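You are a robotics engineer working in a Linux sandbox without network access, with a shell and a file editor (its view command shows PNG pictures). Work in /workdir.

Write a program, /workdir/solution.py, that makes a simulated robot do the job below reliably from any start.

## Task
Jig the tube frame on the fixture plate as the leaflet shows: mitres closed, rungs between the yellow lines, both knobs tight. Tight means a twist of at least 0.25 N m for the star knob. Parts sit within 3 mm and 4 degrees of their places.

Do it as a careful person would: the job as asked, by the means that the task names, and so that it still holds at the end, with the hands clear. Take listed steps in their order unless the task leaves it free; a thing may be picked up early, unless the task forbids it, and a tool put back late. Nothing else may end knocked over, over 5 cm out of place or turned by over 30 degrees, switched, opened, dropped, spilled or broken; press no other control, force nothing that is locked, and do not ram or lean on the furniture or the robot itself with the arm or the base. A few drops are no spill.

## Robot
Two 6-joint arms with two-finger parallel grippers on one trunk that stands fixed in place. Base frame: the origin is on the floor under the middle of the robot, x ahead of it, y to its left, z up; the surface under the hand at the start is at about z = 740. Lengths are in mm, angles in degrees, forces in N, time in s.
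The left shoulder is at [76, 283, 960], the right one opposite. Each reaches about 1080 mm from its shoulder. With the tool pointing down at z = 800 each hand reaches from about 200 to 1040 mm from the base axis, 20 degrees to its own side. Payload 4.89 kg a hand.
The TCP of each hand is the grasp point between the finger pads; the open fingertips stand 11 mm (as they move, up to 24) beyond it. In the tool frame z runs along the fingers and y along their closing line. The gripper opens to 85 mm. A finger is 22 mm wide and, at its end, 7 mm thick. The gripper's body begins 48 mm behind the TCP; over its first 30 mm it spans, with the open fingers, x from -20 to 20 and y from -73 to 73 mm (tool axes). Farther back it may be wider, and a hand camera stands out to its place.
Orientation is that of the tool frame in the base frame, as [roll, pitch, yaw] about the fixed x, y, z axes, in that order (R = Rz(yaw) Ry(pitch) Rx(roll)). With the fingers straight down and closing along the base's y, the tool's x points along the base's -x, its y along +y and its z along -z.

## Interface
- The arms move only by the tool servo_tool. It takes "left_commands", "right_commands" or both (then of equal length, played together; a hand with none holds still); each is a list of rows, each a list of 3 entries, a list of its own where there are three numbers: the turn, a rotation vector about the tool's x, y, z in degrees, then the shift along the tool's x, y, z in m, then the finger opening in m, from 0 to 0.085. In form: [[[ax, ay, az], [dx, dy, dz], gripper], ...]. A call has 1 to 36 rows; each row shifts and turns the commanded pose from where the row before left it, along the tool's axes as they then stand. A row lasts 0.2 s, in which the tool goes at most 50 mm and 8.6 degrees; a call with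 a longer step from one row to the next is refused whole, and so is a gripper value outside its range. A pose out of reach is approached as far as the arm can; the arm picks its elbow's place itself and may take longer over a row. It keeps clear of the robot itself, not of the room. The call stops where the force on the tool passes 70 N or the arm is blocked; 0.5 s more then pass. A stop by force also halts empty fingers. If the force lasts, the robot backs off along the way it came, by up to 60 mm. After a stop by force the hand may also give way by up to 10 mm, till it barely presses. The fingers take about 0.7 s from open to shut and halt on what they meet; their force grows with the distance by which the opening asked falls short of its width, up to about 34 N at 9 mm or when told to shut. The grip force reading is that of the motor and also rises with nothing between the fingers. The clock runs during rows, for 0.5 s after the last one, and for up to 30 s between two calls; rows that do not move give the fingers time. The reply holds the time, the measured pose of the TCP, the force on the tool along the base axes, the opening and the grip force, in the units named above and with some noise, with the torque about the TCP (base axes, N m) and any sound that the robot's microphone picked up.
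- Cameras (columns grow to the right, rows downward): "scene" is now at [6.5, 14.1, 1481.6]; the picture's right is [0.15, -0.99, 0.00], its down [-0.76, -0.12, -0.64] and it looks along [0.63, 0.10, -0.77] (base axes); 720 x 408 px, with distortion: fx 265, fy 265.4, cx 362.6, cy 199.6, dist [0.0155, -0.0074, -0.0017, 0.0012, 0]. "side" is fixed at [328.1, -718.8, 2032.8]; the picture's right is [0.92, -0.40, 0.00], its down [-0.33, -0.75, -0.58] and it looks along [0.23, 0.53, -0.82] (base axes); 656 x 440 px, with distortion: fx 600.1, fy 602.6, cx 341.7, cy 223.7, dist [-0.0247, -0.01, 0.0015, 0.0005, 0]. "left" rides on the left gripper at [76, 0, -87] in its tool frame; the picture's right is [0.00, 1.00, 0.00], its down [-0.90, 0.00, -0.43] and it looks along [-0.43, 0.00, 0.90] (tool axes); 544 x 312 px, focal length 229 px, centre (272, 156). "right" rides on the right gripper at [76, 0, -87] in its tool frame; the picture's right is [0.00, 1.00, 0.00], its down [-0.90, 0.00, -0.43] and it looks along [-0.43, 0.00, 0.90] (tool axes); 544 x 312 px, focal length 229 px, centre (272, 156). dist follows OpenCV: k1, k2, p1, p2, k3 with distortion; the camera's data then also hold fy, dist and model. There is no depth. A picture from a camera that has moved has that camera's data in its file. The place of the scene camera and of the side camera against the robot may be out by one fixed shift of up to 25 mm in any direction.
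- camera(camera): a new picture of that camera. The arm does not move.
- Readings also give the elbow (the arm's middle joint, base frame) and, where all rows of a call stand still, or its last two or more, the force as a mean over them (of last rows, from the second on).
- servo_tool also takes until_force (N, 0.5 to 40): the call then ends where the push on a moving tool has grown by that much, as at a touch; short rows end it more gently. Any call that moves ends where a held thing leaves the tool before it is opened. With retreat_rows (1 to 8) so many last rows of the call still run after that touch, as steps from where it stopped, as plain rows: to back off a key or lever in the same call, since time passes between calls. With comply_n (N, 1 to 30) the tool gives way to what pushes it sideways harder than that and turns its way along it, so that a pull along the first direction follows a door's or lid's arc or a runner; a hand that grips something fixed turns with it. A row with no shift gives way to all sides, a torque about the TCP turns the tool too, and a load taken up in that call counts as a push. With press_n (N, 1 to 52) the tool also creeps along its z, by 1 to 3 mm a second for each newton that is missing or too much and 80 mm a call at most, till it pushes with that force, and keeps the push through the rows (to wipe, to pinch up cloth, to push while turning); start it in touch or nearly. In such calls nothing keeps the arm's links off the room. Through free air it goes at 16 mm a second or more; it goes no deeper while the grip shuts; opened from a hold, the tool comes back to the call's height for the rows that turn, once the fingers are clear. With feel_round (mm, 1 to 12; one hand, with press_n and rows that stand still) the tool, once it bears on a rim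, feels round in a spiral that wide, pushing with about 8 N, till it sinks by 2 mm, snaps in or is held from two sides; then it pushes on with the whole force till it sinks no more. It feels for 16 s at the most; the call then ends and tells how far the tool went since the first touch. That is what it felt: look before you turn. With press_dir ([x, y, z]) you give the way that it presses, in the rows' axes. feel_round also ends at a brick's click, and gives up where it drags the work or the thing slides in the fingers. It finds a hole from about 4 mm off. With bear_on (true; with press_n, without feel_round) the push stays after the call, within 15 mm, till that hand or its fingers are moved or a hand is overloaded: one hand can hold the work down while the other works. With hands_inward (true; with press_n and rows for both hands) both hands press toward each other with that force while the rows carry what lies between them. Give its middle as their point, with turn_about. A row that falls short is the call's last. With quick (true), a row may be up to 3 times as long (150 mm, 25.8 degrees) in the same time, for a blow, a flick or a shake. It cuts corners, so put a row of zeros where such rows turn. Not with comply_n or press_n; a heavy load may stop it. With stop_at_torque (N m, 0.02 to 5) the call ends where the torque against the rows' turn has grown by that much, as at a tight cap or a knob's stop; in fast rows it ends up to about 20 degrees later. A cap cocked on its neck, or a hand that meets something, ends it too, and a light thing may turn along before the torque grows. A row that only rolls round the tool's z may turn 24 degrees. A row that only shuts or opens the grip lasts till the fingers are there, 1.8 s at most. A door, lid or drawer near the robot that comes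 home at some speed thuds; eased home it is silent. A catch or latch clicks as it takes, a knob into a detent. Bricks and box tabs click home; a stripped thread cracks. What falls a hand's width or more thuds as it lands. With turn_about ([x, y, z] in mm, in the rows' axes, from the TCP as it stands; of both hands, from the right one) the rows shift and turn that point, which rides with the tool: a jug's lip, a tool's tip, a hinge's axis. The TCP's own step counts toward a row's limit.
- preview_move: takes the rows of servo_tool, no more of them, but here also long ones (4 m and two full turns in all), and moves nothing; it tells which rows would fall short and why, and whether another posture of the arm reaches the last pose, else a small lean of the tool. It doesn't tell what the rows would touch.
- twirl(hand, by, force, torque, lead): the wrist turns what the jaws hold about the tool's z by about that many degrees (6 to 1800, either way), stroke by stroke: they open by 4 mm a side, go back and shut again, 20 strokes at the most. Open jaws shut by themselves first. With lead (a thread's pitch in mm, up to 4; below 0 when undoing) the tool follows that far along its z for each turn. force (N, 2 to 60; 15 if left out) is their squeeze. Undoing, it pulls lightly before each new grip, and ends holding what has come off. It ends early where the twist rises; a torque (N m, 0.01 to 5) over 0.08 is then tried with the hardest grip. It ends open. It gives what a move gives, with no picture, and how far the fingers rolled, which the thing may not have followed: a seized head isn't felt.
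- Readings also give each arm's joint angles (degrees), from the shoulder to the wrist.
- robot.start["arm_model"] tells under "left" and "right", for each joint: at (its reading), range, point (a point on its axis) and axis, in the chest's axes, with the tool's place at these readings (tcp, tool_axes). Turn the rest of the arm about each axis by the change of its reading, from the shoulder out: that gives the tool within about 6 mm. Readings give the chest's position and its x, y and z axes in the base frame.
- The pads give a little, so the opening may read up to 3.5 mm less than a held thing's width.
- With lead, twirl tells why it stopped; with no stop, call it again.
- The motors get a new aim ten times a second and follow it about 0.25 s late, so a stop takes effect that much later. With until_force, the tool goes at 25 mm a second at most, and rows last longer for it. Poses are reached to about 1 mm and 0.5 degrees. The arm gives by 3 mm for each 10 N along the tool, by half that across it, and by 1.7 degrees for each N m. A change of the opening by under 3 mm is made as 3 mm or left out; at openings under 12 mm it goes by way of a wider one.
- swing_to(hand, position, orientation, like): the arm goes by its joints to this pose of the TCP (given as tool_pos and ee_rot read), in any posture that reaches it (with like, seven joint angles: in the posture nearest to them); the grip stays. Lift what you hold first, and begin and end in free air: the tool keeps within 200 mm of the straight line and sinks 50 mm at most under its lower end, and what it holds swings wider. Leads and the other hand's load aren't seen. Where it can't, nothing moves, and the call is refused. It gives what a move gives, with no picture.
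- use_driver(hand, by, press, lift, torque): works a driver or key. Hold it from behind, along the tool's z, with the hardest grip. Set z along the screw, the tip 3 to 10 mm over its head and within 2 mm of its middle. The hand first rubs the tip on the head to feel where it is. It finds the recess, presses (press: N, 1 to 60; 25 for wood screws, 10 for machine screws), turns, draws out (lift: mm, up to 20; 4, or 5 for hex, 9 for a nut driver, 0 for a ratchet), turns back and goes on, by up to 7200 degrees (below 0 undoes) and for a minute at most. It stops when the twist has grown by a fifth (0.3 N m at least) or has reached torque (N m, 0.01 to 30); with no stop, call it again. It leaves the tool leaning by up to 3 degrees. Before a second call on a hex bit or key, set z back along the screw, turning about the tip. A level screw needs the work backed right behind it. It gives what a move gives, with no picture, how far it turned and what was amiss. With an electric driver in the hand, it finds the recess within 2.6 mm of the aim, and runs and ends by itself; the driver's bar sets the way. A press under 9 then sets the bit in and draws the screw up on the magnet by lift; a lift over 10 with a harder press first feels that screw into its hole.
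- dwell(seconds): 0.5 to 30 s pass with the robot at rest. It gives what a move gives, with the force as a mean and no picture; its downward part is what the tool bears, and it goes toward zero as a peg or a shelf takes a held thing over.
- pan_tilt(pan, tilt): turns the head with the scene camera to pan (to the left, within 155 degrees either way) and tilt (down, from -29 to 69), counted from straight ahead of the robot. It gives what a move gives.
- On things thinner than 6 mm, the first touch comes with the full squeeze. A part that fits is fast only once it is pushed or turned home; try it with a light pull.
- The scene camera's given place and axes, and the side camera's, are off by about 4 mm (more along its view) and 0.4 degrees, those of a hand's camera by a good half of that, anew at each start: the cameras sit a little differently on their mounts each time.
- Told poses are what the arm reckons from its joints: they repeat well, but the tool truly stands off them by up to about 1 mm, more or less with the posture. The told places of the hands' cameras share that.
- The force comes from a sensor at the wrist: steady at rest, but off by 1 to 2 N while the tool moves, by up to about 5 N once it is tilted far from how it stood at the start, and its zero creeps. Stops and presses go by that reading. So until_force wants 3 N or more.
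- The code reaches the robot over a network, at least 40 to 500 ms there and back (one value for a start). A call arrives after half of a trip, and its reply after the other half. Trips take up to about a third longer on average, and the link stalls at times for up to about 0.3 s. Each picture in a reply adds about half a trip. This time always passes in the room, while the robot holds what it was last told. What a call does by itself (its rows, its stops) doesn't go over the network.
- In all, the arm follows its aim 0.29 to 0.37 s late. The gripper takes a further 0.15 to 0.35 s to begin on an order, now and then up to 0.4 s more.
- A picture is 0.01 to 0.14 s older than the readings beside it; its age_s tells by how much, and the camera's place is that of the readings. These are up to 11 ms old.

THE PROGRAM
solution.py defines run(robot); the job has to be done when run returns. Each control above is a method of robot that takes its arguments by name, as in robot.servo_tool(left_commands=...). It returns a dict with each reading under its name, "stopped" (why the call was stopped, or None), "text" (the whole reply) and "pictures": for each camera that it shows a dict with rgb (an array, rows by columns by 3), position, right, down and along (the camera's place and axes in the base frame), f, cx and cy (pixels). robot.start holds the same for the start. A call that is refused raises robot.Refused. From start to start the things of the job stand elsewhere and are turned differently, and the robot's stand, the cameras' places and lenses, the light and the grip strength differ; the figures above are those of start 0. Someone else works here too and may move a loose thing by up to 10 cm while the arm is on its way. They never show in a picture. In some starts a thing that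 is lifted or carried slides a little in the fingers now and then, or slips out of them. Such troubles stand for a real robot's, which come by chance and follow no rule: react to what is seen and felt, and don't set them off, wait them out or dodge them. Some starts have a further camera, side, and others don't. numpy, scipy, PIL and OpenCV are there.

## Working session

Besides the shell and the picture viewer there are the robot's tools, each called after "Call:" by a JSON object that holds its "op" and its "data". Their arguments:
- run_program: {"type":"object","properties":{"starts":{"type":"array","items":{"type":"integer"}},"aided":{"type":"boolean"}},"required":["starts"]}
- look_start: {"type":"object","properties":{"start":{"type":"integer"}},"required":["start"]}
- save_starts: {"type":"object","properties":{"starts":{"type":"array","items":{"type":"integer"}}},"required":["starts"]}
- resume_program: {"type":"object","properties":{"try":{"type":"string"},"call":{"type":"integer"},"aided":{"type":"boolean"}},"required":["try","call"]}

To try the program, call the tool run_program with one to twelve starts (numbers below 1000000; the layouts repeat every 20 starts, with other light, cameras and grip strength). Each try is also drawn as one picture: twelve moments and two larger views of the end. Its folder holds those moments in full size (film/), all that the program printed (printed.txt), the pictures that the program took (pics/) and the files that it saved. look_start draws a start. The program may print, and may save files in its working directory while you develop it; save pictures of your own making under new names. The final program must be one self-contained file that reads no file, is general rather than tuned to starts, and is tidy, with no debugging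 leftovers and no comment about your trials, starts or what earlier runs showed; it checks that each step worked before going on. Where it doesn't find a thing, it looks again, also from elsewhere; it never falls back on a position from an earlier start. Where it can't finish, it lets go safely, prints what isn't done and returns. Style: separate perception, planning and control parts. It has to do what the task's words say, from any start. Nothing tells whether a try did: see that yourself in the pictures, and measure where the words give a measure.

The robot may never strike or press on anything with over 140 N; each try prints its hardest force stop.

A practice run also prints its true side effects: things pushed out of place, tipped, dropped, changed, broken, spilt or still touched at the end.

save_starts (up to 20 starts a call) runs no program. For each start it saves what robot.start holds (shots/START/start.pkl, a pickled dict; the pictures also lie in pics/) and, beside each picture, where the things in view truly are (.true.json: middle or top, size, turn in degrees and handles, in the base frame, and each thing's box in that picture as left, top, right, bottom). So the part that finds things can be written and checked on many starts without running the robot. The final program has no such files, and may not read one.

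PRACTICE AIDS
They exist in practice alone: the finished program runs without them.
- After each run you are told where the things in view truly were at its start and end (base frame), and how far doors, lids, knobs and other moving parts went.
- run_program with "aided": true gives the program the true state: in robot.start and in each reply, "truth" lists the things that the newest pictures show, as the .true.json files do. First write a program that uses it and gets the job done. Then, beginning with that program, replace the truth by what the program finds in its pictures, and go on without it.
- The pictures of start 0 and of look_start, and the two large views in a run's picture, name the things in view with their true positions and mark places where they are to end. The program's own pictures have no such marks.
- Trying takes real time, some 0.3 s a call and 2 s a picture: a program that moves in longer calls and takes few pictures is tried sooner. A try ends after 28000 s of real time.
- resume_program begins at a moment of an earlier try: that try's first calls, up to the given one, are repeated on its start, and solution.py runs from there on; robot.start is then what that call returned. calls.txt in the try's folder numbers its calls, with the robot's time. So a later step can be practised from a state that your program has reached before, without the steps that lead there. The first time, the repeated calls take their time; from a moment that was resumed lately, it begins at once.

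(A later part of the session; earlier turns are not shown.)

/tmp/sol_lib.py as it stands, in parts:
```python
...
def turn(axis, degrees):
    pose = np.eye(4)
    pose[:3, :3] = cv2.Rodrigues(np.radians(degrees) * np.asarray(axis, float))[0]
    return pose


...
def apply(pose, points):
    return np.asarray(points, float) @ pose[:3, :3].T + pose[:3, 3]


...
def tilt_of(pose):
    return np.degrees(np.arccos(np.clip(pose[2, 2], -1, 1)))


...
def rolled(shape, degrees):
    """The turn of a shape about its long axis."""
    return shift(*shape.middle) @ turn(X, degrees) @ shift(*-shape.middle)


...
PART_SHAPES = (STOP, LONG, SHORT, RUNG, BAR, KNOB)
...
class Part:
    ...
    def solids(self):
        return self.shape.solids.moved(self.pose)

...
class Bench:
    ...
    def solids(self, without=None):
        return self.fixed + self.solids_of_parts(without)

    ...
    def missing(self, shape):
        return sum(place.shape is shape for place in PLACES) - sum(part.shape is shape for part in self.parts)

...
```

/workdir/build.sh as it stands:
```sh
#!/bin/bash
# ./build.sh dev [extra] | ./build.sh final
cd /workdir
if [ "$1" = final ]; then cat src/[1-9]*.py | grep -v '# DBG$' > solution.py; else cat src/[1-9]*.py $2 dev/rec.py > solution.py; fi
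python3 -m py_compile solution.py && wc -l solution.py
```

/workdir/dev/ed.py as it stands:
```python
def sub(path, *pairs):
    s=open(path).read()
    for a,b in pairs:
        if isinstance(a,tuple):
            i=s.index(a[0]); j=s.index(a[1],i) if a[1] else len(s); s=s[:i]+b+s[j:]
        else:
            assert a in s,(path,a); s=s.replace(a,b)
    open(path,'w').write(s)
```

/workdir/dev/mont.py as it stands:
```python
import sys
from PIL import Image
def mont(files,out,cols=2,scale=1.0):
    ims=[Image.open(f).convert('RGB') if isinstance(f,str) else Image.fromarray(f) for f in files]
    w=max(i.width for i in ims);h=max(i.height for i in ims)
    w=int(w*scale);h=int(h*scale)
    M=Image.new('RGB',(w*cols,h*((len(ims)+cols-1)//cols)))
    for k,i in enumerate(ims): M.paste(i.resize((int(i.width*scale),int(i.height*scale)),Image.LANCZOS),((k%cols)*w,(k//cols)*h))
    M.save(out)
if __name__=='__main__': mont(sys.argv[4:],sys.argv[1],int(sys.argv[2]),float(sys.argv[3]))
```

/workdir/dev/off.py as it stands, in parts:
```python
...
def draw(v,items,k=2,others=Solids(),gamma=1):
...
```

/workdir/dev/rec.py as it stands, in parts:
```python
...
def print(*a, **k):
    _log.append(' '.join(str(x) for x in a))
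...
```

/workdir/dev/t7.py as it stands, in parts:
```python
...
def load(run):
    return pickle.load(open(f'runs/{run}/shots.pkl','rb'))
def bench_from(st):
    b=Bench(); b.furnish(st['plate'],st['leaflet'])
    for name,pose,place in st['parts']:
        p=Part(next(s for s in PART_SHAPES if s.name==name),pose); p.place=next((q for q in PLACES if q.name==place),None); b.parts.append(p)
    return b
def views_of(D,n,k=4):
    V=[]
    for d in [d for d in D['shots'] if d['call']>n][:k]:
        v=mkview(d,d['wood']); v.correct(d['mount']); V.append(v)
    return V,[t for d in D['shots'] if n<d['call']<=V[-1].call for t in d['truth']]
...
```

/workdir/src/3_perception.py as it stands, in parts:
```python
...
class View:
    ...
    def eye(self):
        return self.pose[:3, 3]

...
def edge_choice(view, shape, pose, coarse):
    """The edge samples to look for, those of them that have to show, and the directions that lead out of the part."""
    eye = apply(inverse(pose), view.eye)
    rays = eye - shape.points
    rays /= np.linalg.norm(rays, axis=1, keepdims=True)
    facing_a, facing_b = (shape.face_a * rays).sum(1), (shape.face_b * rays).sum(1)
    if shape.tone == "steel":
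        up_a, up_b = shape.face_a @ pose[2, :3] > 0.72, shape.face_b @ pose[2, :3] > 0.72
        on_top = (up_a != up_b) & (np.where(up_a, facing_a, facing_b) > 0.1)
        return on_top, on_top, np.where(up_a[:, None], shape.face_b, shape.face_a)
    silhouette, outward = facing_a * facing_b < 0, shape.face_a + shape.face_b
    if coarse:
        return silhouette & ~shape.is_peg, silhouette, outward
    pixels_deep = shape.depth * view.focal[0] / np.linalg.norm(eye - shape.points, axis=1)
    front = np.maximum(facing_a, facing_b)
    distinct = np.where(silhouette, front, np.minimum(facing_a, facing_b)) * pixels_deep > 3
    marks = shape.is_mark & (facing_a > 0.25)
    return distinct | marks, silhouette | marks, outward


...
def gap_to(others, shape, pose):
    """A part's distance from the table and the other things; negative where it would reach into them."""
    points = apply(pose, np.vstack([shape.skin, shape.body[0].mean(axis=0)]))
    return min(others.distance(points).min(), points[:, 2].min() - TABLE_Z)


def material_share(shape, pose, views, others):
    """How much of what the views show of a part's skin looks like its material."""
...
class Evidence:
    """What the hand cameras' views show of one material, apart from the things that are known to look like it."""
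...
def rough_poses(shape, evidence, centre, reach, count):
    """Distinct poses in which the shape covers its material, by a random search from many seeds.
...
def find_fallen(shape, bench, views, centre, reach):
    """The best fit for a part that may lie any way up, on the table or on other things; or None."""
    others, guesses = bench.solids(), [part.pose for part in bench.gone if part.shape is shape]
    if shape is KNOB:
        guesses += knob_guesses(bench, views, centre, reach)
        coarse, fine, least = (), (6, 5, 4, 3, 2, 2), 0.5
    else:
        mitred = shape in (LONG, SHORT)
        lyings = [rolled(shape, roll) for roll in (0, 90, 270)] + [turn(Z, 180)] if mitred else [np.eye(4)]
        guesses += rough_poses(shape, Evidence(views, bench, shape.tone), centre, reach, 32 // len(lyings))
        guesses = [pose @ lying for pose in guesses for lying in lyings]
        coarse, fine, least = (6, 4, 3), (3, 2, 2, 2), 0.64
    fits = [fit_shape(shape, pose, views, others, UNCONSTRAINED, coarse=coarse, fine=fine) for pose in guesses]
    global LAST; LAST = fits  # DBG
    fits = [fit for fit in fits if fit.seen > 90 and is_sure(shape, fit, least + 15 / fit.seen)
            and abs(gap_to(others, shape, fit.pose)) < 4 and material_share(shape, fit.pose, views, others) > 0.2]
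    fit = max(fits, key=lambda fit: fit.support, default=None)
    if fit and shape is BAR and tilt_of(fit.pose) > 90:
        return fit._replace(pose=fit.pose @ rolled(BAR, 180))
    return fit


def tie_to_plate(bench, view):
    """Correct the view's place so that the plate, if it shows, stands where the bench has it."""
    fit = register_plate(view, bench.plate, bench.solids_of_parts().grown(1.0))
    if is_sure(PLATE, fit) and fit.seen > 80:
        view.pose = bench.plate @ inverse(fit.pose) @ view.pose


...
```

```bash
cd /workdir && cat dev/t10.py; cat dev/t_drop.py; cat dev/rec.py; cat lg.sh; ls runs | tail -30
```

```text
# offline: review then plan.  t10.py run call
from t7 import *
run,n=sys.argv[1],int(sys.argv[2]); D=load(run); st=D['states'][n]; b=bench_from(st)
if 'review' in st:
    V,T=views_of(D,n); update_bench(b,V,np.r_[st['review'][1][:2],740],220)
P=Planner(b,{h:Kinematics(D['start'],h) for h in HANDS})
for k in range(4):
    t=time.time(); place=b.open_places()[0]; s=P.next_step(place)
    if s is None: print('NONE',time.time()-t); break
    if isinstance(s,Drag): print('drag',s.offset); s.part.pose=shift(*s.offset)@s.part.pose; continue
    print(place.name,s.hand,'from',s.part.middle,round(tilt_of(s.part.pose)),'tool tilt',180-tilt_of(s.part.pose@s.grasp.tool),'to',apply(s.target,s.part.shape.middle),round(tilt_of(s.target)),180-tilt_of(s.target@s.grasp.held),s.place and 'SEAT','cost %.1f'%s.cost,'%.1fs'%(time.time()-t))
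    if s.place: break
    s.part.pose=s.target

_rng = [None]; _drops = Counter(); HARD = False
_travel = Job.travel
def _travel2(self, arm, goal):
    if _rng[0] is None: _rng[0] = np.random.default_rng(int(abs(self.robot.start['left_tool_pos'][0] + self.robot.start['right_tool_pos'][1]) * 1000 + self.robot.start['pictures']['scene']['rgb'].sum()))
    rng = _rng[0]
    if arm.part and _drops[arm.part.shape.name] < 2 and rng.random() < 0.5:
        _drops[arm.part.shape.name] += 1
        route = self.planner.route(arm.hand, arm.command, goal, max(arm.width, arm.opening), arm.part, arm.in_hand)
        if route:
            cut = max(2, int(len(route) * rng.uniform(0.3, 1.0)))
            arm.move(*route[:cut], step=26)
            if HARD:
                arm.move(raised(arm.command, 20 + 0.5 * arm.part.shape.radius)); c = arm.command[:3, 3]
                arm.move(shift(*c) @ turn(heading(rng.uniform(0, 360)), rng.uniform(20, 45)) @ shift(*-c) @ arm.command)
            name = arm.part.shape.name; print('  DROP', name, arm.part.middle.round())
            arm.part = None; arm.opening = min(85, arm.grip_width + 25)
            if HARD: arm.play([arm.command] * 3)
            else: arm.move(*(route[cut:cut + 2] or route[-1:]), step=26, rest=2)
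            raise Trouble(f"the {name} has been dropped on purpose")
    return _travel(self, arm, goal)
Job.travel = _travel2


# ---- development only
import pickle as _pickle, time as _time
_log = []
def print(*a, **k):
    _log.append(' '.join(str(x) for x in a))
class _Rec:
    def __init__(s, robot):
        s.r = robot; s.start = robot.start; s.Refused = robot.Refused; s.n = 0; s.last = dict(robot.start); s.shots = []
    def __getattr__(s, name):
        def call(**kw):
            rep = getattr(s.r, name)(**kw); s.n += 1
            s.last.update({k: v for k, v in rep.items() if k != 'pictures'})
            if name == 'camera':
                d = {k: v for k, v in s.last.items() if k not in ('pictures', 'arm_model', 'text')}
                d.update(call=s.n, camera=kw['camera'], picture=rep['pictures'][kw['camera']], note=_note[0], truth=rep.get('truth'))
                s.shots.append(d)
            elif rep.get('stopped') and 'as much as was asked' not in rep['stopped']:
                print('   [%d] %s stopped: %s' % (s.n, name, rep['stopped'][:150]))
            for line in rep['text'].split('\n'):
                if 'sound' in line or 'heard' in line or 'short' in line: print('   [%d] %s' % (s.n, line[:200]))
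            return rep
        return call
_note = [None]
_run = run
def run(robot):
    global _rec
    np.set_printoptions(precision=2, suppress=True, linewidth=200)
    _rec = _Rec(robot)
    try:
        _run(_rec)
    except BaseException:
        import traceback; print(traceback.format_exc()); raise
    finally:
        _flush()
        _pickle.dump({'start': robot.start, 'shots': _rec.shots, 'states': _states}, open('shots.pkl', 'wb'))
_fit_shape = fit_shape
def fit_shape(shape, pose, views, others, spread, frame=None, coarse=(), **kw):
    kw["coarse"] = coarse
    fit = _fit_shape(shape, pose, views, others, spread, frame, **kw)
    if len(views) == 1 and hasattr(views[0], '_shot'):
        d = views[0]._shot
        d.setdefault('fits', []).append((shape.name, fit.pose))
        d.setdefault('inputs', []).append((shape.name, pose, others.blocks, spread, frame, kw))
    return fit
_look = Arm.look
def _look2(self):
    view = _look(self); view._shot = _rec.shots[-1]; view._shot['mount'] = self.mount; view._shot['wood'] = view.wood
    return view
Arm.look = _look2
_states = {}
_furnish = Bench.furnish
def _furnish2(self, plate, leaflet):
    self.leaflet_pose = leaflet; _furnish(self, plate, leaflet)
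Bench.furnish = _furnish2
def _snap(self):
    return dict(mounts={h: a.mount for h, a in self.arms.items()}, woods={h: a.wood for h, a in self.arms.items()},
                plate=self.bench.plate, leaflet=self.bench.leaflet_pose,
                parts=[(p.shape.name, p.pose, p.place and p.place.name) for p in self.bench.parts])
_advance = Job.advance
def _advance2(self, place):
    _states[_rec.n] = _snap(self); _flush()
    return _advance(self, place)
Job.advance = _advance2
_review = Job.review
def _review2(self, hand, point, lost=None, reach=220):
    self.bench.lose(lost)
    n = _rec.n; _states[n] = dict(_snap(self), review=(hand, point))
    _review(self, hand, point, None, reach)
    _states[n]['end'] = _rec.n; _states[n]['truth'] = [t for d in _rec.shots if d['call'] > n for t in d['truth'] or []]; _flush()
    for t in _rec.last.get('truth') or []:
        if lost and t['name'].split()[-1] == lost.shape.name.split()[-1] and np.hypot(*(np.array(t['centre'][:2]) - point[:2])) < 200: print('       true', t['name'], t['centre'], t['yaw'], t.get('tilt'))
Job.review = _review2
def _flush():
    import resource
    open('log.txt', 'w').write('\n'.join(_log) + '\nrss %d cpu %d\n' % (resource.getrusage(0).ru_maxrss // 1024, _time.process_time()))
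def _restore(state):
    def survey(self):
        for h, a in self.arms.items():
            a.mount, a.wood, a.opening = state['mounts'][h], state['woods'][h], min(85, a.width)
        self.bench.furnish(state['plate'], state['leaflet'])
        for name, pose, place in state['parts']:
            part = Part(next(s for s in PART_SHAPES if s.name == name), pose)
            part.place = next((p for p in PLACES if p.name == place), None)
            self.bench.parts.append(part)
        if 'review' in state: self.review(*state['review'])
    Job.survey = survey
#!/bin/bash
for r in "$@"; do echo "=== $r"; grep -v "^    \(confirm\|closed\|held0\|held1\|plate\|settle\|stop gap\|snug\|seated\|twirl\)\|^     check\|^\[\|  found\|^right\|^left\|torque asked\|    pull 0\|    pull -0\|    slid\|on purpose\|TROUBLE" runs/$r/log.txt; done
014_start11
014_start15
014_start4
015_start12
015_start13
015_start14
015_start16
015_start17
015_start4
016_start17
017_start17
018_start17
019_start4
020_start4
021_start0
021_start1
021_start18
021_start19
022_start0
023_start0
024_start0
025_start18
026_start18
027_start18
028_start13
029_start13
030_start13
031_start0
032_start13
033_start13
```

```bash
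cd /workdir && cat dev/off.py | head -40; (python3 dev/t7.py 021_start18 > /tmp/o1.txt 2>&1 & python3 dev/t7.py 021_start1 > /tmp/o2.txt 2>&1; wait); cat /tmp/o1.txt /tmp/o2.txt
```

```text
import sys,pickle,json,glob,time; sys.path.insert(0,'dev'); sys.path.insert(0,'.')
import numpy as np, cv2
np.set_printoptions(precision=2,suppress=True,linewidth=200)
src=''.join(open(f).read() for f in sorted(glob.glob('src/[0-9]*.py')))
open('/tmp/sol_lib.py','w').write(src); sys.path.insert(0,'/tmp')
from sol_lib import *
import sol_lib as S
from mont import mont
def mkview(d,wood=None):
    h=d['camera']
    if h not in HANDS: return View(d['picture'])
    T=shift(*d[h+'_tool_pos']); T[:3,:3]=Rotation.from_euler('xyz',d[h+'_ee_rot'],degrees=True).as_matrix()
    v=View(d['picture'],T,d[h+'_width'],wood); v.hand=h; v.call=d['call']; return v
def truth(s):
    T={}
    for f in glob.glob(f'shots/{s%20}/pics/*.true.json'):
        for t in json.load(open(f))['things']: T[(t['name'],tuple(t['centre']))]=t
    return list(T.values())
NAMES={STOP:'corner stop',LONG:'long mitred tube',SHORT:'short mitred tube',RUNG:'square-cut rung',BAR:'red clamp bar',KNOB:'star knob'}
def draw(v,items,k=2,others=Solids(),gamma=1):
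    im=cv2.resize(v.rgb,None,fx=k,fy=k,interpolation=cv2.INTER_CUBIC)
    if gamma!=1: im=(255*(im/255.)**gamma).astype(np.uint8)
    for sh,p in items:
        ch,_,_=edge_choice(v,sh,p,False); P=apply(p,sh.points); ch=ch&v.shows(P)
        ch[ch]=~(sh.solids.grown(-.4).moved(p)+others+v.fingers.grown(1)).hide(v.eye,P[ch])
        for u in v.project(P[ch]): cv2.circle(im,(int(round((u[0]+.5)*k-.5)),int(round((u[1]+.5)*k-.5))),0 if k<3 else 1,(0,255,0),-1)
    return im
021_start18 51 corner stop (array([ 573., -342.,  755.]), 0, 's0.94 e1.00 n628') true {(573.0, -342.0, 756.0, 0)} 5s
021_start18 69 corner stop (array([ 519., -179.,  755.]), 0, 's0.99 e1.00 n608') true {(518.0, -179.0, 756.0, 0)} 4s
021_start18 102 corner stop (array([ 609., -307.,  755.]), 0, 's0.98 e1.00 n586') true {(609.0, -306.0, 756.0, 0)} 5s
021_start18 164 long tube (array([726., 131., 790.]), 6, 's0.96 e0.98 n976') true {(726.0, 131.0, 791.0, 6)} 4s
021_start18 300 rung (array([702., -37., 788.]), 19, 's0.97 e1.00 n464') true {(701.0, -36.0, 788.0, 17)} 3s
021_start18 318 rung None true {(697.0, -53.0, 789.0, 14), (694.0, -58.0, 789.0, 14), (691.0, -64.0, 788.0, 13)} 3s
021_start18 404 rung (array([676.,  48., 774.]), 0, 's0.82 e1.00 n464') true {(676.0, 49.0, 774.0, 0)} 3s
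021_start18 422 clamp bar (array([ 744., -123.,  793.]), 1, 's0.95 e1.00 n537') true {(744.0, -123.0, 793.0, 0)} 4s
021_start18 454 clamp bar (array([792.,  80., 779.]), 28, 's1.00 e1.00 n675') true {(791.0, 81.0, 779.0, 27)} 5s
021_start18 508 star knob (array([754., -67., 806.]), 90, 's0.92 e1.00 n131') true {(753.0, -66.0, 807.0, 90)} 11s
021_start1 52 corner stop (array([ 667., -253.,  777.]), 90, 's0.84 e1.00 n389') true {(668.0, -253.0, 777.0, 90)} 4s
021_start1 70 corner stop (array([553., -35., 756.]), 1, 's0.93 e1.00 n660') true {(553.0, -34.0, 756.0, 0)} 4s
021_start1 164 long tube (array([843., 111., 786.]), 5, 's0.96 e1.00 n1000') true {(843.0, 112.0, 787.0, 4)} 3s
021_start1 201 long tube (array([763., 226., 774.]), 91, 's0.76 e1.00 n937') true {(763.0, 225.0, 774.0, 90)} 3s
021_start1 212 long tube (array([763., 225., 774.]), 92, 's0.79 e0.78 n990') true {(763.0, 225.0, 774.0, 90)} 3s
021_start1 223 long tube (array([763., 226., 774.]), 88, 's0.77 e1.00 n986') true {(763.0, 225.0, 774.0, 90)} 4s
021_start1 234 long tube (array([763., 226., 774.]), 88, 's0.74 e0.86 n995') true {(763.0, 225.0, 774.0, 90)} 3s
021_start1 253 long tube None true {(546.0, -64.0, 757.0, 135)} 3s
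021_start1 346 short tube (array([ 775., -141.,  774.]), 89, 's0.81 e1.00 n579') true {(775.0, -141.0, 774.0, 90)} 3s
021_start1 366 short tube (array([571.,  -7., 752.]), 92, 's1.00 e1.00 n624') true {(571.0, -7.0, 752.0, 90)} 3s
021_start1 385 short tube (array([567., -94., 752.]), 2, 's0.95 e1.00 n584') true {(567.0, -93.0, 752.0, 180)} 3s
021_start1 420 short tube (array([769., 385., 752.]), 2, 's0.98 e1.00 n584') true {(769.0, 385.0, 752.0, 0)} 3s
021_start1 476 rung (array([776.,  99., 774.]), 1, 's1.00 e1.00 n428') true {(776.0, 99.0, 774.0, 0)} 3s
021_start1 493 clamp bar (array([743.,  -2., 793.]), 1, 's0.94 e1.00 n481') true {(743.0, -1.0, 793.0, 0)} 5s
021_start1 510 clamp bar None true {(795.0, 25.0, 789.0, 18)} 4s
021_start1 527 rung (array([774.,  99., 774.]), 0, 's1.00 e1.00 n464') true {(774.0, 100.0, 774.0, 90)} 3s
021_start1 562 rung (array([799., 115., 789.]), 14, 's0.99 e1.00 n461') true {(800.0, 116.0, 790.0, 83)} 3s
021_start1 622 rung (array([561.,   1., 752.]), 2, 's1.00 e1.00 n464') true {(561.0, 2.0, 752.0, 90)} 3s
021_start1 645 rung (array([560.,  -0., 752.]), 1, 's1.00 e1.00 n464') true {(560.0, 0.0, 752.0, 90)} 3s
021_start1 667 rung (array([559.,  -0., 752.]), 1, 's1.00 e1.00 n464') true {(560.0, 0.0, 752.0, 90)} 3s
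021_start1 722 rung (array([558.,  -0., 752.]), 2, 's1.00 e1.00 n464') true {(558.0, 0.0, 752.0, 90)} 3s
021_start1 745 rung (array([560.,   1., 752.]), 2, 's1.00 e1.00 n464') true {(561.0, 1.0, 752.0, 90)} 3s
021_start1 811 rung (array([562.,  -1., 752.]), 2, 's1.00 e1.00 n464') true {(563.0, -1.0, 752.0, 90)} 3s
021_start1 862 rung (array([559.,  -0., 752.]), 2, 's1.00 e1.00 n464') true {(559.0, 0.0, 752.0, 90)} 3s
021_start1 886 rung (array([560.,  -1., 752.]), 1, 's1.00 e1.00 n464') true {(560.0, -1.0, 752.0, 90)} 3s
021_start1 908 rung (array([560.,  -0., 752.]), 1, 's1.00 e1.00 n464') true {(561.0, 0.0, 752.0, 90)} 3s
021_start1 958 rung (array([561.,  -1., 752.]), 2, 's1.00 e1.00 n464') true {(561.0, -1.0, 752.0, 90)} 3s
021_start1 982 rung (array([559.,   2., 752.]), 1, 's1.00 e1.00 n464') true {(559.0, 2.0, 752.0, 90)} 3s
021_start1 1049 rung (array([559.,  -0., 752.]), 2, 's1.00 e1.00 n464') true {(560.0, 1.0, 752.0, 90)} 3s
021_start1 1072 rung (array([560.,  -0., 752.]), 1, 's1.00 e1.00 n464') true {(561.0, 0.0, 752.0, 90)} 3s
021_start1 1134 rung (array([562.,  -0., 752.]), 2, 's1.00 e1.00 n464') true {(563.0, 0.0, 752.0, 90)} 3s
021_start1 1158 rung (array([559.,   1., 752.]), 1, 's1.00 e1.00 n464') true {(560.0, 1.0, 752.0, 90)} 3s
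021_start1 1211 rung (array([558.,   1., 752.]), 2, 's1.00 e1.00 n464') true {(559.0, 2.0, 752.0, 90)} 3s
021_start1 1234 rung (array([558.,   1., 752.]), 1, 's1.00 e1.00 n464') true {(558.0, 2.0, 752.0, 90)} 3s
021_start1 1285 rung (array([561.,  -1., 752.]), 2, 's1.00 e1.00 n464') true {(561.0, 0.0, 752.0, 90)} 3s
021_start1 1309 rung (array([559.,  -1., 752.]), 1, 's0.99 e1.00 n464') true {(560.0, 0.0, 752.0, 90)} 3s
021_start1 1365 rung (array([557.,  -0., 752.]), 2, 's1.00 e1.00 n464') true {(557.0, 0.0, 752.0, 90)} 3s
021_start1 1388 rung (array([559.,  -0., 752.]), 1, 's1.00 e1.00 n464') true {(559.0, 0.0, 752.0, 90)} 3s
021_start1 1405 rung (array([511.,  79., 752.]), 3, 's1.00 e1.00 n452') true {(511.0, 80.0, 752.0, 90)} 3s
021_start1 1429 rung (array([560.,  -1., 752.]), 1, 's1.00 e1.00 n464') true {(560.0, -1.0, 752.0, 90)} 3s
021_start1 1474 rung (array([557.,  -0., 752.]), 2, 's1.00 e1.00 n464') true {(558.0, 0.0, 752.0, 90)} 3s
021_start1 1497 rung (array([561.,   1., 752.]), 2, 's1.00 e1.00 n464') true {(561.0, 1.0, 752.0, 90)} 3s
021_start1 1554 rung (array([562.,  -0., 752.]), 2, 's1.00 e1.00 n464') true {(562.0, 0.0, 752.0, 90)} 3s
021_start1 1579 rung (array([560.,  -1., 752.]), 1, 's0.99 e1.00 n464') true {(560.0, -1.0, 752.0, 90)} 3s
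021_start1 1629 rung (array([559.,  -1., 752.]), 2, 's1.00 e1.00 n464') true {(560.0, 0.0, 752.0, 90)} 3s
021_start1 1652 rung (array([560.,  -0., 752.]), 1, 's1.00 e1.00 n464') true {(561.0, 0.0, 752.0, 90)} 3s
021_start1 1690 rung (array([560.,  -1., 752.]), 2, 's1.00 e1.00 n464') true {(561.0, 0.0, 752.0, 90)} 3s
021_start1 1714 rung (array([560.,  -0., 752.]), 1, 's0.99 e1.00 n464') true {(561.0, 0.0, 752.0, 90)} 3s
021_start1 1775 rung (array([558.,   0., 752.]), 3, 's1.00 e1.00 n464') true {(559.0, 1.0, 752.0, 90)} 3s
021_start1 1798 rung (array([559.,  -0., 752.]), 1, 's1.00 e1.00 n464') true {(560.0, 0.0, 752.0, 90)} 3s
021_start1 1849 rung (array([562.,  -1., 752.]), 2, 's1.00 e1.00 n464') true {(562.0, -1.0, 752.0, 90)} 3s
021_start1 1873 rung (array([559.,   1., 752.]), 2, 's1.00 e1.00 n464') true {(560.0, 2.0, 752.0, 90)} 3s
021_start1 1914 rung (array([557.,  -0., 752.]), 2, 's1.00 e1.00 n464') true {(558.0, 1.0, 752.0, 90)} 3s
021_start1 1937 rung (array([561.,  -0., 752.]), 2, 's1.00 e1.00 n464') true {(561.0, 0.0, 752.0, 90)} 3s
021_start1 1993 rung (array([562.,  -1., 752.]), 2, 's1.00 e1.00 n464') true {(562.0, -1.0, 752.0, 90)} 3s
021_start1 2017 rung (array([560.,   0., 752.]), 2, 's1.00 e1.00 n464') true {(561.0, 1.0, 752.0, 90)} 3s
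```

```bash
cd /workdir && cat > dev/t20.py <<'EOF'
# why is a fallen fit rejected?  t20.py run call
from t7 import *
run,n=sys.argv[1],int(sys.argv[2]); D=load(run); st=D['states'][n]
b=bench_from(st); point=st['review'][1]; V,T=views_of(D,n)
if not any(b.missing(s) for s in PART_SHAPES): b.parts.remove(min(b.parts,key=lambda p:np.linalg.norm(p.middle-point)))
for v in V: tie_to_plate(b,v)
ims=[]
for sh in filter(b.missing,PART_SHAPES):
    f=find_fallen(sh,b,V,np.r_[point[:2],740],220)
    L=sorted(S.LAST,key=lambda f:-f.support)[:6]
    for f in L:
        print(sh.name,apply(f.pose,sh.middle).round(1),'tilt %.0f'%tilt_of(f.pose),'s%.2f e%.2f n%d'%f[1:],'gap %.1f'%gap_to(b.solids(),sh,f.pose),'mat %.2f'%material_share(sh,f.pose,V,b.solids()))
    ims+=[draw(v,[(sh,L[0].pose)],1.5) for v in V]
mont(ims,sys.argv[3] if len(sys.argv)>3 else 'pics/a.png',2)
EOF
python3 dev/t20.py 021_start18 318 pics/a.png; python3 dev/t20.py 021_start1 253 pics/b.png;  python3 dev/t20.py 021_start1 510 pics/c.png
```

```text
rung [691.  -64.2 787.6] tilt 13 s0.53 e0.53 n464 gap -0.8 mat 0.68
rung [690.8 -64.1 787.6] tilt 13 s0.53 e0.53 n464 gap -0.7 mat 0.68
rung [689.8 -66.4 790.5] tilt 26 s0.40 e0.44 n464 gap -0.6 mat 0.68
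rung [690.9 -64.1 786. ] tilt 20 s0.37 e0.58 n464 gap -8.2 mat 0.66
rung [693.7 -53.3 773.1] tilt 24 s0.34 e0.25 n464 gap -11.5 mat 0.83
rung [693.  -53.1 773. ] tilt 23 s0.33 e0.28 n464 gap -11.5 mat 0.83
long tube [541.9 -61.1 748.8] tilt 74 s0.40 e0.28 n965 gap -6.9 mat 0.83
long tube [542.5 -72.2 743. ] tilt 99 s0.38 e0.15 n984 gap -11.4 mat 0.66
long tube [540.5 -58.2 749. ] tilt 73 s0.38 e0.17 n962 gap -7.1 mat 0.83
long tube [542.9 -72.9 742.9] tilt 99 s0.37 e0.18 n985 gap -11.4 mat 0.66
long tube [533.6 -55.3 742.5] tilt 97 s0.37 e0.17 n959 gap -12.1 mat 0.68
long tube [543.3 -73.7 743. ] tilt 9 s0.37 e0.18 n962 gap -11.3 mat 0.59
clamp bar [794.3  24.7 789.4] tilt 162 s0.99 e1.00 n611 gap -6.1 mat 0.90
clamp bar [794.3  24.7 789.4] tilt 162 s0.99 e1.00 n611 gap -6.1 mat 0.90
clamp bar [794.3  24.7 789.4] tilt 162 s0.99 e1.00 n611 gap -6.1 mat 0.90
clamp bar [794.3  24.7 789.4] tilt 162 s0.99 e1.00 n611 gap -6.1 mat 0.90
clamp bar [794.3  24.7 789.4] tilt 18 s0.99 e1.00 n611 gap -6.1 mat 0.84
clamp bar [794.3  24.7 789.4] tilt 18 s0.99 e1.00 n611 gap -6.1 mat 0.84
```

View /workdir/pics/b.png

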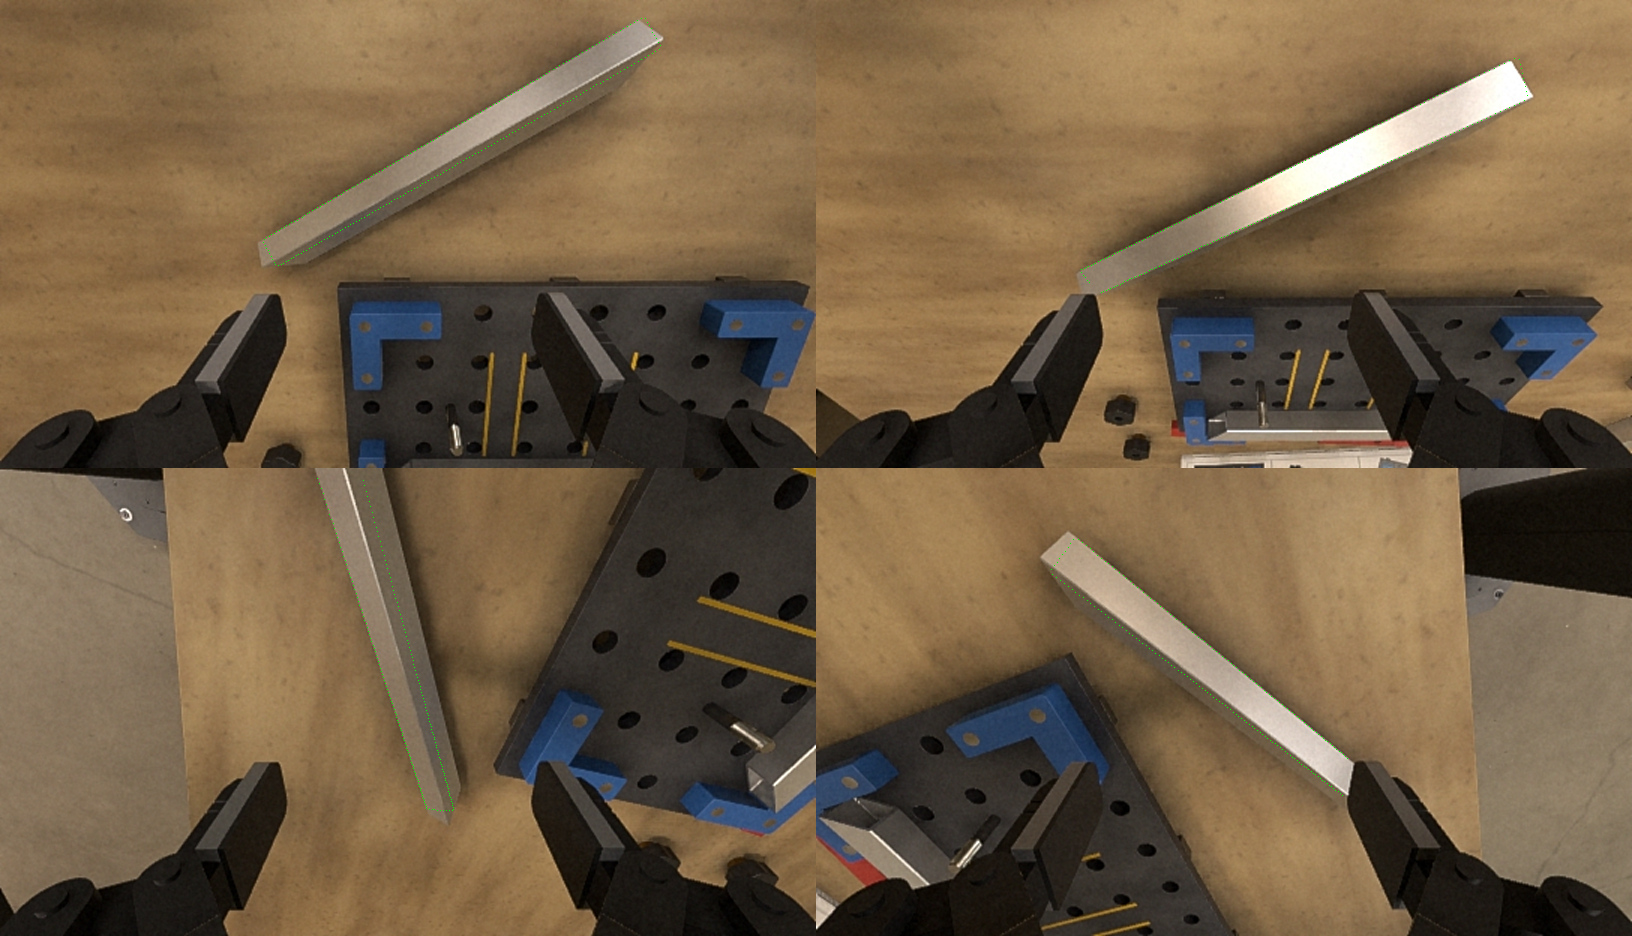

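View /workdir/pics/c.png

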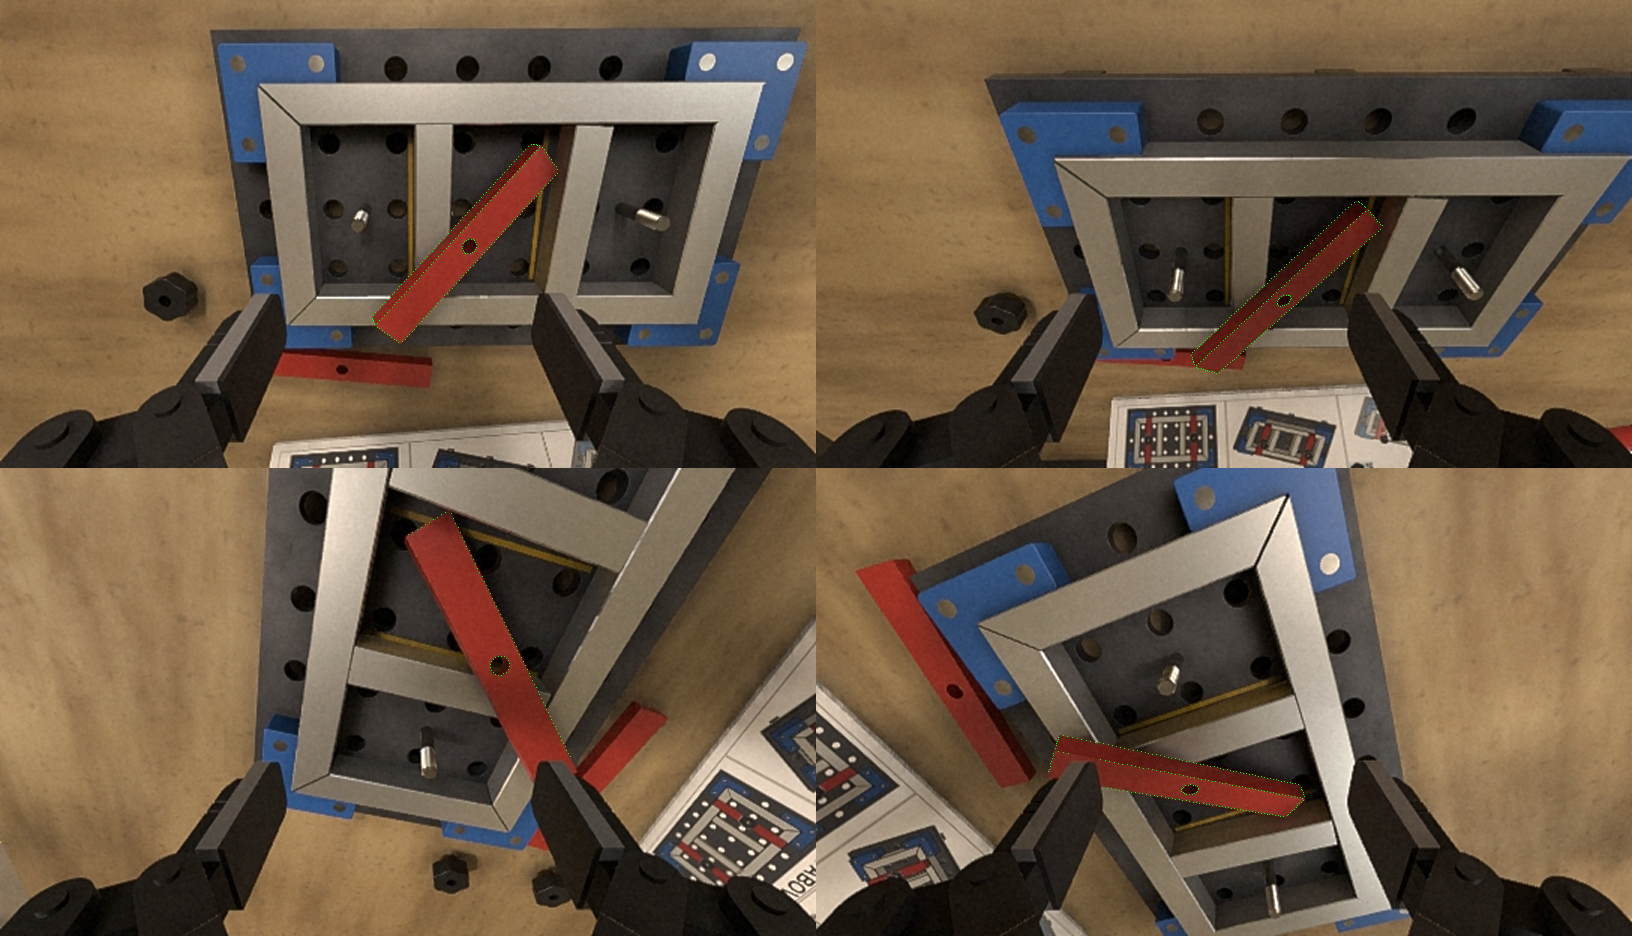

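```bash
cd /workdir && grep -n "^\[\|TROUBLE\|DROP\|fallen\|Looking" runs/021_start1/log.txt | sed -n 1,110p | cut -c1-160
```

```text
9:[43] near right corner stop: right direct cost 0.0 [ 743. -459.  755.]
13:  DROP corner stop [ 723. -290.  813.]
14:Looking again, as the corner stop has been dropped on purpose.
15:  TROUBLE 51 ('corner stop', array([ 723., -290.,  813.]))
22:  fallen corner stop [ 667.1 -253.5  776.8] tilt 90.3 s0.83 w1.00 n388
25:[61] near right corner stop: left stage cost 10.4 [ 667. -253.  777.]
29:  DROP corner stop [563. -45. 788.]
30:Looking again, as the corner stop has been dropped on purpose.
31:  TROUBLE 69 ('corner stop', array([563., -45., 788.]))
34:[79] near right corner stop: right direct cost 0.1 [ 735. -314.  755.]
45:[95] far right corner stop: right direct cost 1.6 [ 888. -452.  755.]
56:[112] near left corner stop: left direct cost 0.0 [552. -34. 755.]
67:[129] far left corner stop: right stage cost 0.2 [ 521. -329.  755.]
71:[140] far left corner stop: left direct cost 0.1 [560.   0. 756.]
81:[155] far long tube: left direct cost 2.4 [797. 305. 752.]
85:  DROP long tube [848. 122. 836.]
86:Looking again, as the long tube has been dropped on purpose.
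87:  TROUBLE 163 ('long tube', array([848., 122., 836.]))
96:  fallen long tube [842.6 111.5 786.3] tilt 4.7 s0.96 w1.00 n1000
98:[173] far long tube: right direct cost 2.4 [843. 112. 786.]
110:[192] near long tube: left direct cost 2.1 [865. 355. 752.]
114:  DROP long tube [820. 222. 830.]
115:Looking again, as the long tube has been dropped on purpose.
116:  TROUBLE 200 ('long tube', array([820., 222., 830.]))
126:  fallen long tube [762.9 225.9 773.5] tilt 90.9 s0.76 w1.00 n937
129:[209] near long tube: left stage cost 11.1 [763. 226. 774.]
131:Looking again, as the long tube isn't where it was.
132:  TROUBLE 211 ('long tube', array([763., 226., 774.]))
141:  fallen long tube [763.1 226.  773.8] tilt 88.2 s0.77 w1.00 n987
145:[220] near long tube: left stage cost 10.9 [763. 226. 774.]
147:Looking again, as the long tube isn't where it was.
148:  TROUBLE 222 ('long tube', array([763., 226., 774.]))
157:  fallen long tube [753.3 249.3 773.6] tilt 91.9 s0.77 w1.00 n848
161:[231] near long tube: left stage cost 10.9 [753. 249. 774.]
163:Looking again, as the long tube isn't where it was.
164:  TROUBLE 233 ('long tube', array([753., 249., 774.]))
173:  fallen long tube [753.4 249.1 773.6] tilt 91.9 s0.76 w1.00 n871
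176:[242] near long tube: left stage cost 11.2 [753. 249. 774.]
194:  fallen long tube [545.9 -63.6 756.7] tilt 46.9 s0.94 w1.00 n833
207:[308] near long tube: right stage cost 13.3 [546. -64. 757.]
211:[319] near long tube: left direct cost 0.2 [560.   0. 752.]
223:[337] right short tube: left direct cost 0.9 [730. 412. 752.]
227:  DROP short tube [802. -57. 847.]
228:Looking again, as the short tube has been dropped on purpose.
229:  TROUBLE 345 ('short tube', array([802., -57., 847.]))
240:  fallen short tube [ 774.7 -141.4  774.3] tilt 89.3 s0.81 w1.00 n579
244:[355] right short tube: right stage cost 12.6 [ 775. -141.  774.]
253:  fallen short tube [570.6  -7.1 751.9] tilt 92.1 s1.00 w1.00 n624
256:[374] right short tube: right stage cost 10.9 [571.  -7. 752.]
266:[393] right short tube: right direct cost 0.0 [566. -94. 752.]
277:[411] left short tube: left direct cost 1.8 [742. 518. 752.]
281:  DROP short tube [769. 389. 779.]
282:Looking again, as the short tube has been dropped on purpose.
283:  TROUBLE 419 ('short tube', array([769., 389., 779.]))
292:[428] left short tube: left direct cost 2.1 [768. 385. 752.]
303:[445] right rung: left direct cost 0.2 [905. 491. 752.]
312:[460] left rung: left direct cost 2.8 [970. 405. 752.]
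334:[484] right clamp bar: left stage cost 5.9 [956. 133. 746.]
338:  DROP clamp bar [728.   7. 842.]
339:Looking again, as the clamp bar has been dropped on purpose.
340:  TROUBLE 492 ('clamp bar', array([728.,   7., 842.]))
353:  fallen clamp bar [742.7  -1.6 793. ] tilt 0.5 s0.94 w1.00 n490
355:[501] right clamp bar: left direct cost 2.7 [743.  -2. 793.]
359:  DROP clamp bar [754. -18. 842.]
360:Looking again, as the clamp bar has been dropped on purpose.
361:  TROUBLE 509 ('clamp bar', array([754., -18., 842.]))
375:  fallen clamp bar [794.3  24.7 789.4] tilt 17.7 s0.99 w1.00 n635
378:[518] left rung: left direct cost 1.0 [775. 104. 774.]
382:  DROP rung [797. 102. 844.]
383:Looking again, as the rung has been dropped on purpose.
384:  TROUBLE 526 ('rung', array([797., 102., 844.]))
397:  fallen rung [774.   99.2 774. ] tilt 0.3 s1.00 w1.00 n464
400:[535] left rung: left stage cost 10.6 [774.  99. 774.]
404:[545] left rung: left direct cost 0.0 [560.   0. 752.]
414:  DROP rung [797.  99. 839.]
415:Looking again, as the rung has been dropped on purpose.
416:  TROUBLE 561 ('rung', array([797.,  99., 839.]))
429:  fallen rung [799.3 115.2 789.2] tilt 14.1 s0.99 w1.00 n461
432:[570] left rung: left direct cost 2.0 [799. 115. 789.]
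465:Looking again, as the rung doesn't go in.
466:  TROUBLE 617 ('rung', array([774.,  99., 786.]))
477:[631] left rung: right direct cost 2.0 [561.   1. 752.]
486:Looking again, as the arm has fallen short.
487:  TROUBLE 640 ('rung', array([803.,  94., 823.]))
498:[653] left rung: right direct cost 2.5 [560.  -0. 752.]
507:Looking again, as the arm has fallen short.
508:  TROUBLE 662 ('rung', array([800.,  96., 824.]))
519:[676] left rung: left direct cost 2.5 [559.   0. 752.]
548:Looking again, as the rung needs a new grip.
549:  TROUBLE 717 ('rung', array([808., 100., 826.]))
560:[731] left rung: right direct cost 4.0 [558.   0. 752.]
569:Looking again, as the arm has fallen short.
570:  TROUBLE 740 ('rung', array([800.,  96., 820.]))
581:[754] left rung: left direct cost 4.0 [560.   1. 752.]
619:Looking again, as the rung doesn't go in.
620:  TROUBLE 806 ('rung', array([773.,  99., 787.]))
631:[819] left rung: left direct cost 4.5 [562.  -1. 752.]
658:Looking again, as the rung needs a new grip.
659:  TROUBLE 857 ('rung', array([809., 100., 825.]))
670:[871] left rung: right direct cost 4.5 [559.   0. 752.]
679:Looking again, as the arm has fallen short.
680:  TROUBLE 881 ('rung', array([802.,  95., 825.]))
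691:[894] left rung: right direct cost 6.0 [560.  -1. 752.]
700:Looking again, as the arm has fallen short.
701:  TROUBLE 903 ('rung', array([801.,  95., 823.]))
712:[917] left rung: left direct cost 6.0 [560.  -0. 752.]
737:Looking again, as the rung needs a new grip.
738:  TROUBLE 953 ('rung', array([809., 100., 827.]))
749:[967] left rung: right direct cost 6.5 [561.  -1. 752.]
758:Looking again, as the arm has fallen short.
```

```bash
cd /workdir && cat > /tmp/e1.py <<'EOF'
import sys; sys.path.insert(0,'/workdir/dev')
from ed import sub
sub('src/3_perception.py',
("""        up_a, up_b = shape.face_a @ pose[2, :3] > 0.72, shape.face_b @ pose[2, :3] > 0.72
""","""        rise_a, rise_b = shape.face_a @ pose[2, :3], shape.face_b @ pose[2, :3]
        up_a, up_b = rise_a > rise_a.max() - 1e-6, rise_b > rise_a.max() - 1e-6
"""),
("""        lyings = [rolled(shape, roll) for roll in (0, 90, 270)] + [turn(Z, 180)] if mitred else [np.eye(4)]
        guesses += rough_poses(shape, Evidence(views, bench, shape.tone), centre, reach, 32 // len(lyings))
        guesses = [pose @ lying for pose in guesses for lying in lyings]
""","""        lyings = [rolled(shape, roll) for roll in (0, 90, 270)] + [turn(Z, 180)] if mitred else [np.eye(4)]
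        guesses += rough_poses(shape, Evidence(views, bench, shape.tone), centre, reach, 32 // len(lyings))
        guesses = [pose @ lying for pose in guesses for lying in lyings]
"""))
EOF
python3 /tmp/e1.py; python3 dev/t20.py 021_start1 253 pics/b.png; python3 dev/t10.py 021_start1 510 | tail -22; python3 - <<'EOF'
import sys; sys.path.insert(0,'/workdir/dev')
import os; os.chdir('/workdir')
from t7 import *
D=load('021_start1'); print([(n,'review' in s) for n,s in D['states'].items() if 230<n<330])
EOF
```

```text
long tube [545.5 -62.9 756.6] tilt 45 s0.78 e1.00 n961 gap -1.5 mat 0.85
long tube [545.5 -62.9 756.6] tilt 45 s0.78 e1.00 n961 gap -1.5 mat 0.85
long tube [545.5 -62.9 756.6] tilt 45 s0.78 e1.00 n961 gap -1.5 mat 0.85
long tube [545.5 -62.9 756.6] tilt 45 s0.77 e1.00 n961 gap -1.5 mat 0.85
long tube [533.1 -41.  756.4] tilt 135 s0.75 e1.00 n812 gap -1.8 mat 0.76
long tube [546.3 -64.1 756.6] tilt 45 s0.69 e0.71 n963 gap -1.6 mat 0.85
     check corner stop [ 850. -100.  766.] [-0.31  0.03 -0.01  0.   -0.    0.12] s1.00 w1.00 n308
     check corner stop [ 699. -101.  766.] [ 0.08  0.12 -0.01  0.   -0.    0.02] s0.99 w1.00 n407
     check corner stop [850. 201. 766.] [-0.04  0.15 -0.    0.    0.   -0.11] s1.00 w1.00 n182
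     check rung [775.   1. 774.] [ 0.   -0.14 -0.03  0.    0.   -0.22] s0.74 w0.00 n390
     check rung [775.  99. 774.] [ 0.23  4.46 -0.03 -0.   -0.   -2.95] s0.96 w0.00 n327
     check clamp bar [932. -80. 746.] [ 0.04  0.01 -0.01  0.    0.    0.04] s0.99 w1.00 n435
     check star knob [ 852. -220.  753.] [ 0.18 -0.18 -0.   -0.   -0.   -1.71] s0.96 w1.00 n169
     check corner stop [699. 201. 766.] [ 0.09 -0.01 -0.01 -0.   -0.    0.09] s0.90 w1.00 n223
     check long tube [850.  52. 774.] [-0.   -0.25 -0.    0.   -0.   -0.08] s0.90 w0.00 n658
     check long tube [699.  51. 774.] [ 0.01 -0.02 -0.05 -0.   -0.    0.03] s0.99 w0.00 n703
     check short tube [ 775. -101.  774.] [ 0.    0.09 -0.02  0.   -0.   -0.2 ] s1.00 w0.00 n438
     check short tube [775. 199. 774.] [ 0.   -0.1  -0.    0.    0.    0.03] s0.99 w0.00 n301
  found clamp bar []
  fallen clamp bar [794.3  24.7 789.4] tilt 17.7 s0.99 w1.00 n635
left rung left from [794.31  24.69 789.38] 18 tool tilt 24.14619020124576 to [559.65 -90.   746.  ] 0 7.999999999999972 None cost 1.7 1.5s
left rung left from [774.85 103.77 774.36] 0 tool tilt 0.0017252382602634952 to [774.61 100.05 774.47] 0 0.0 SEAT cost 1.0 0.1s
[(231, False), (234, True), (242, False), (253, True), (261, False), (318, False)]
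```

```bash
cd /workdir && ./build.sh dev dev/t_drop.py
```

```text
1992 solution.py
```

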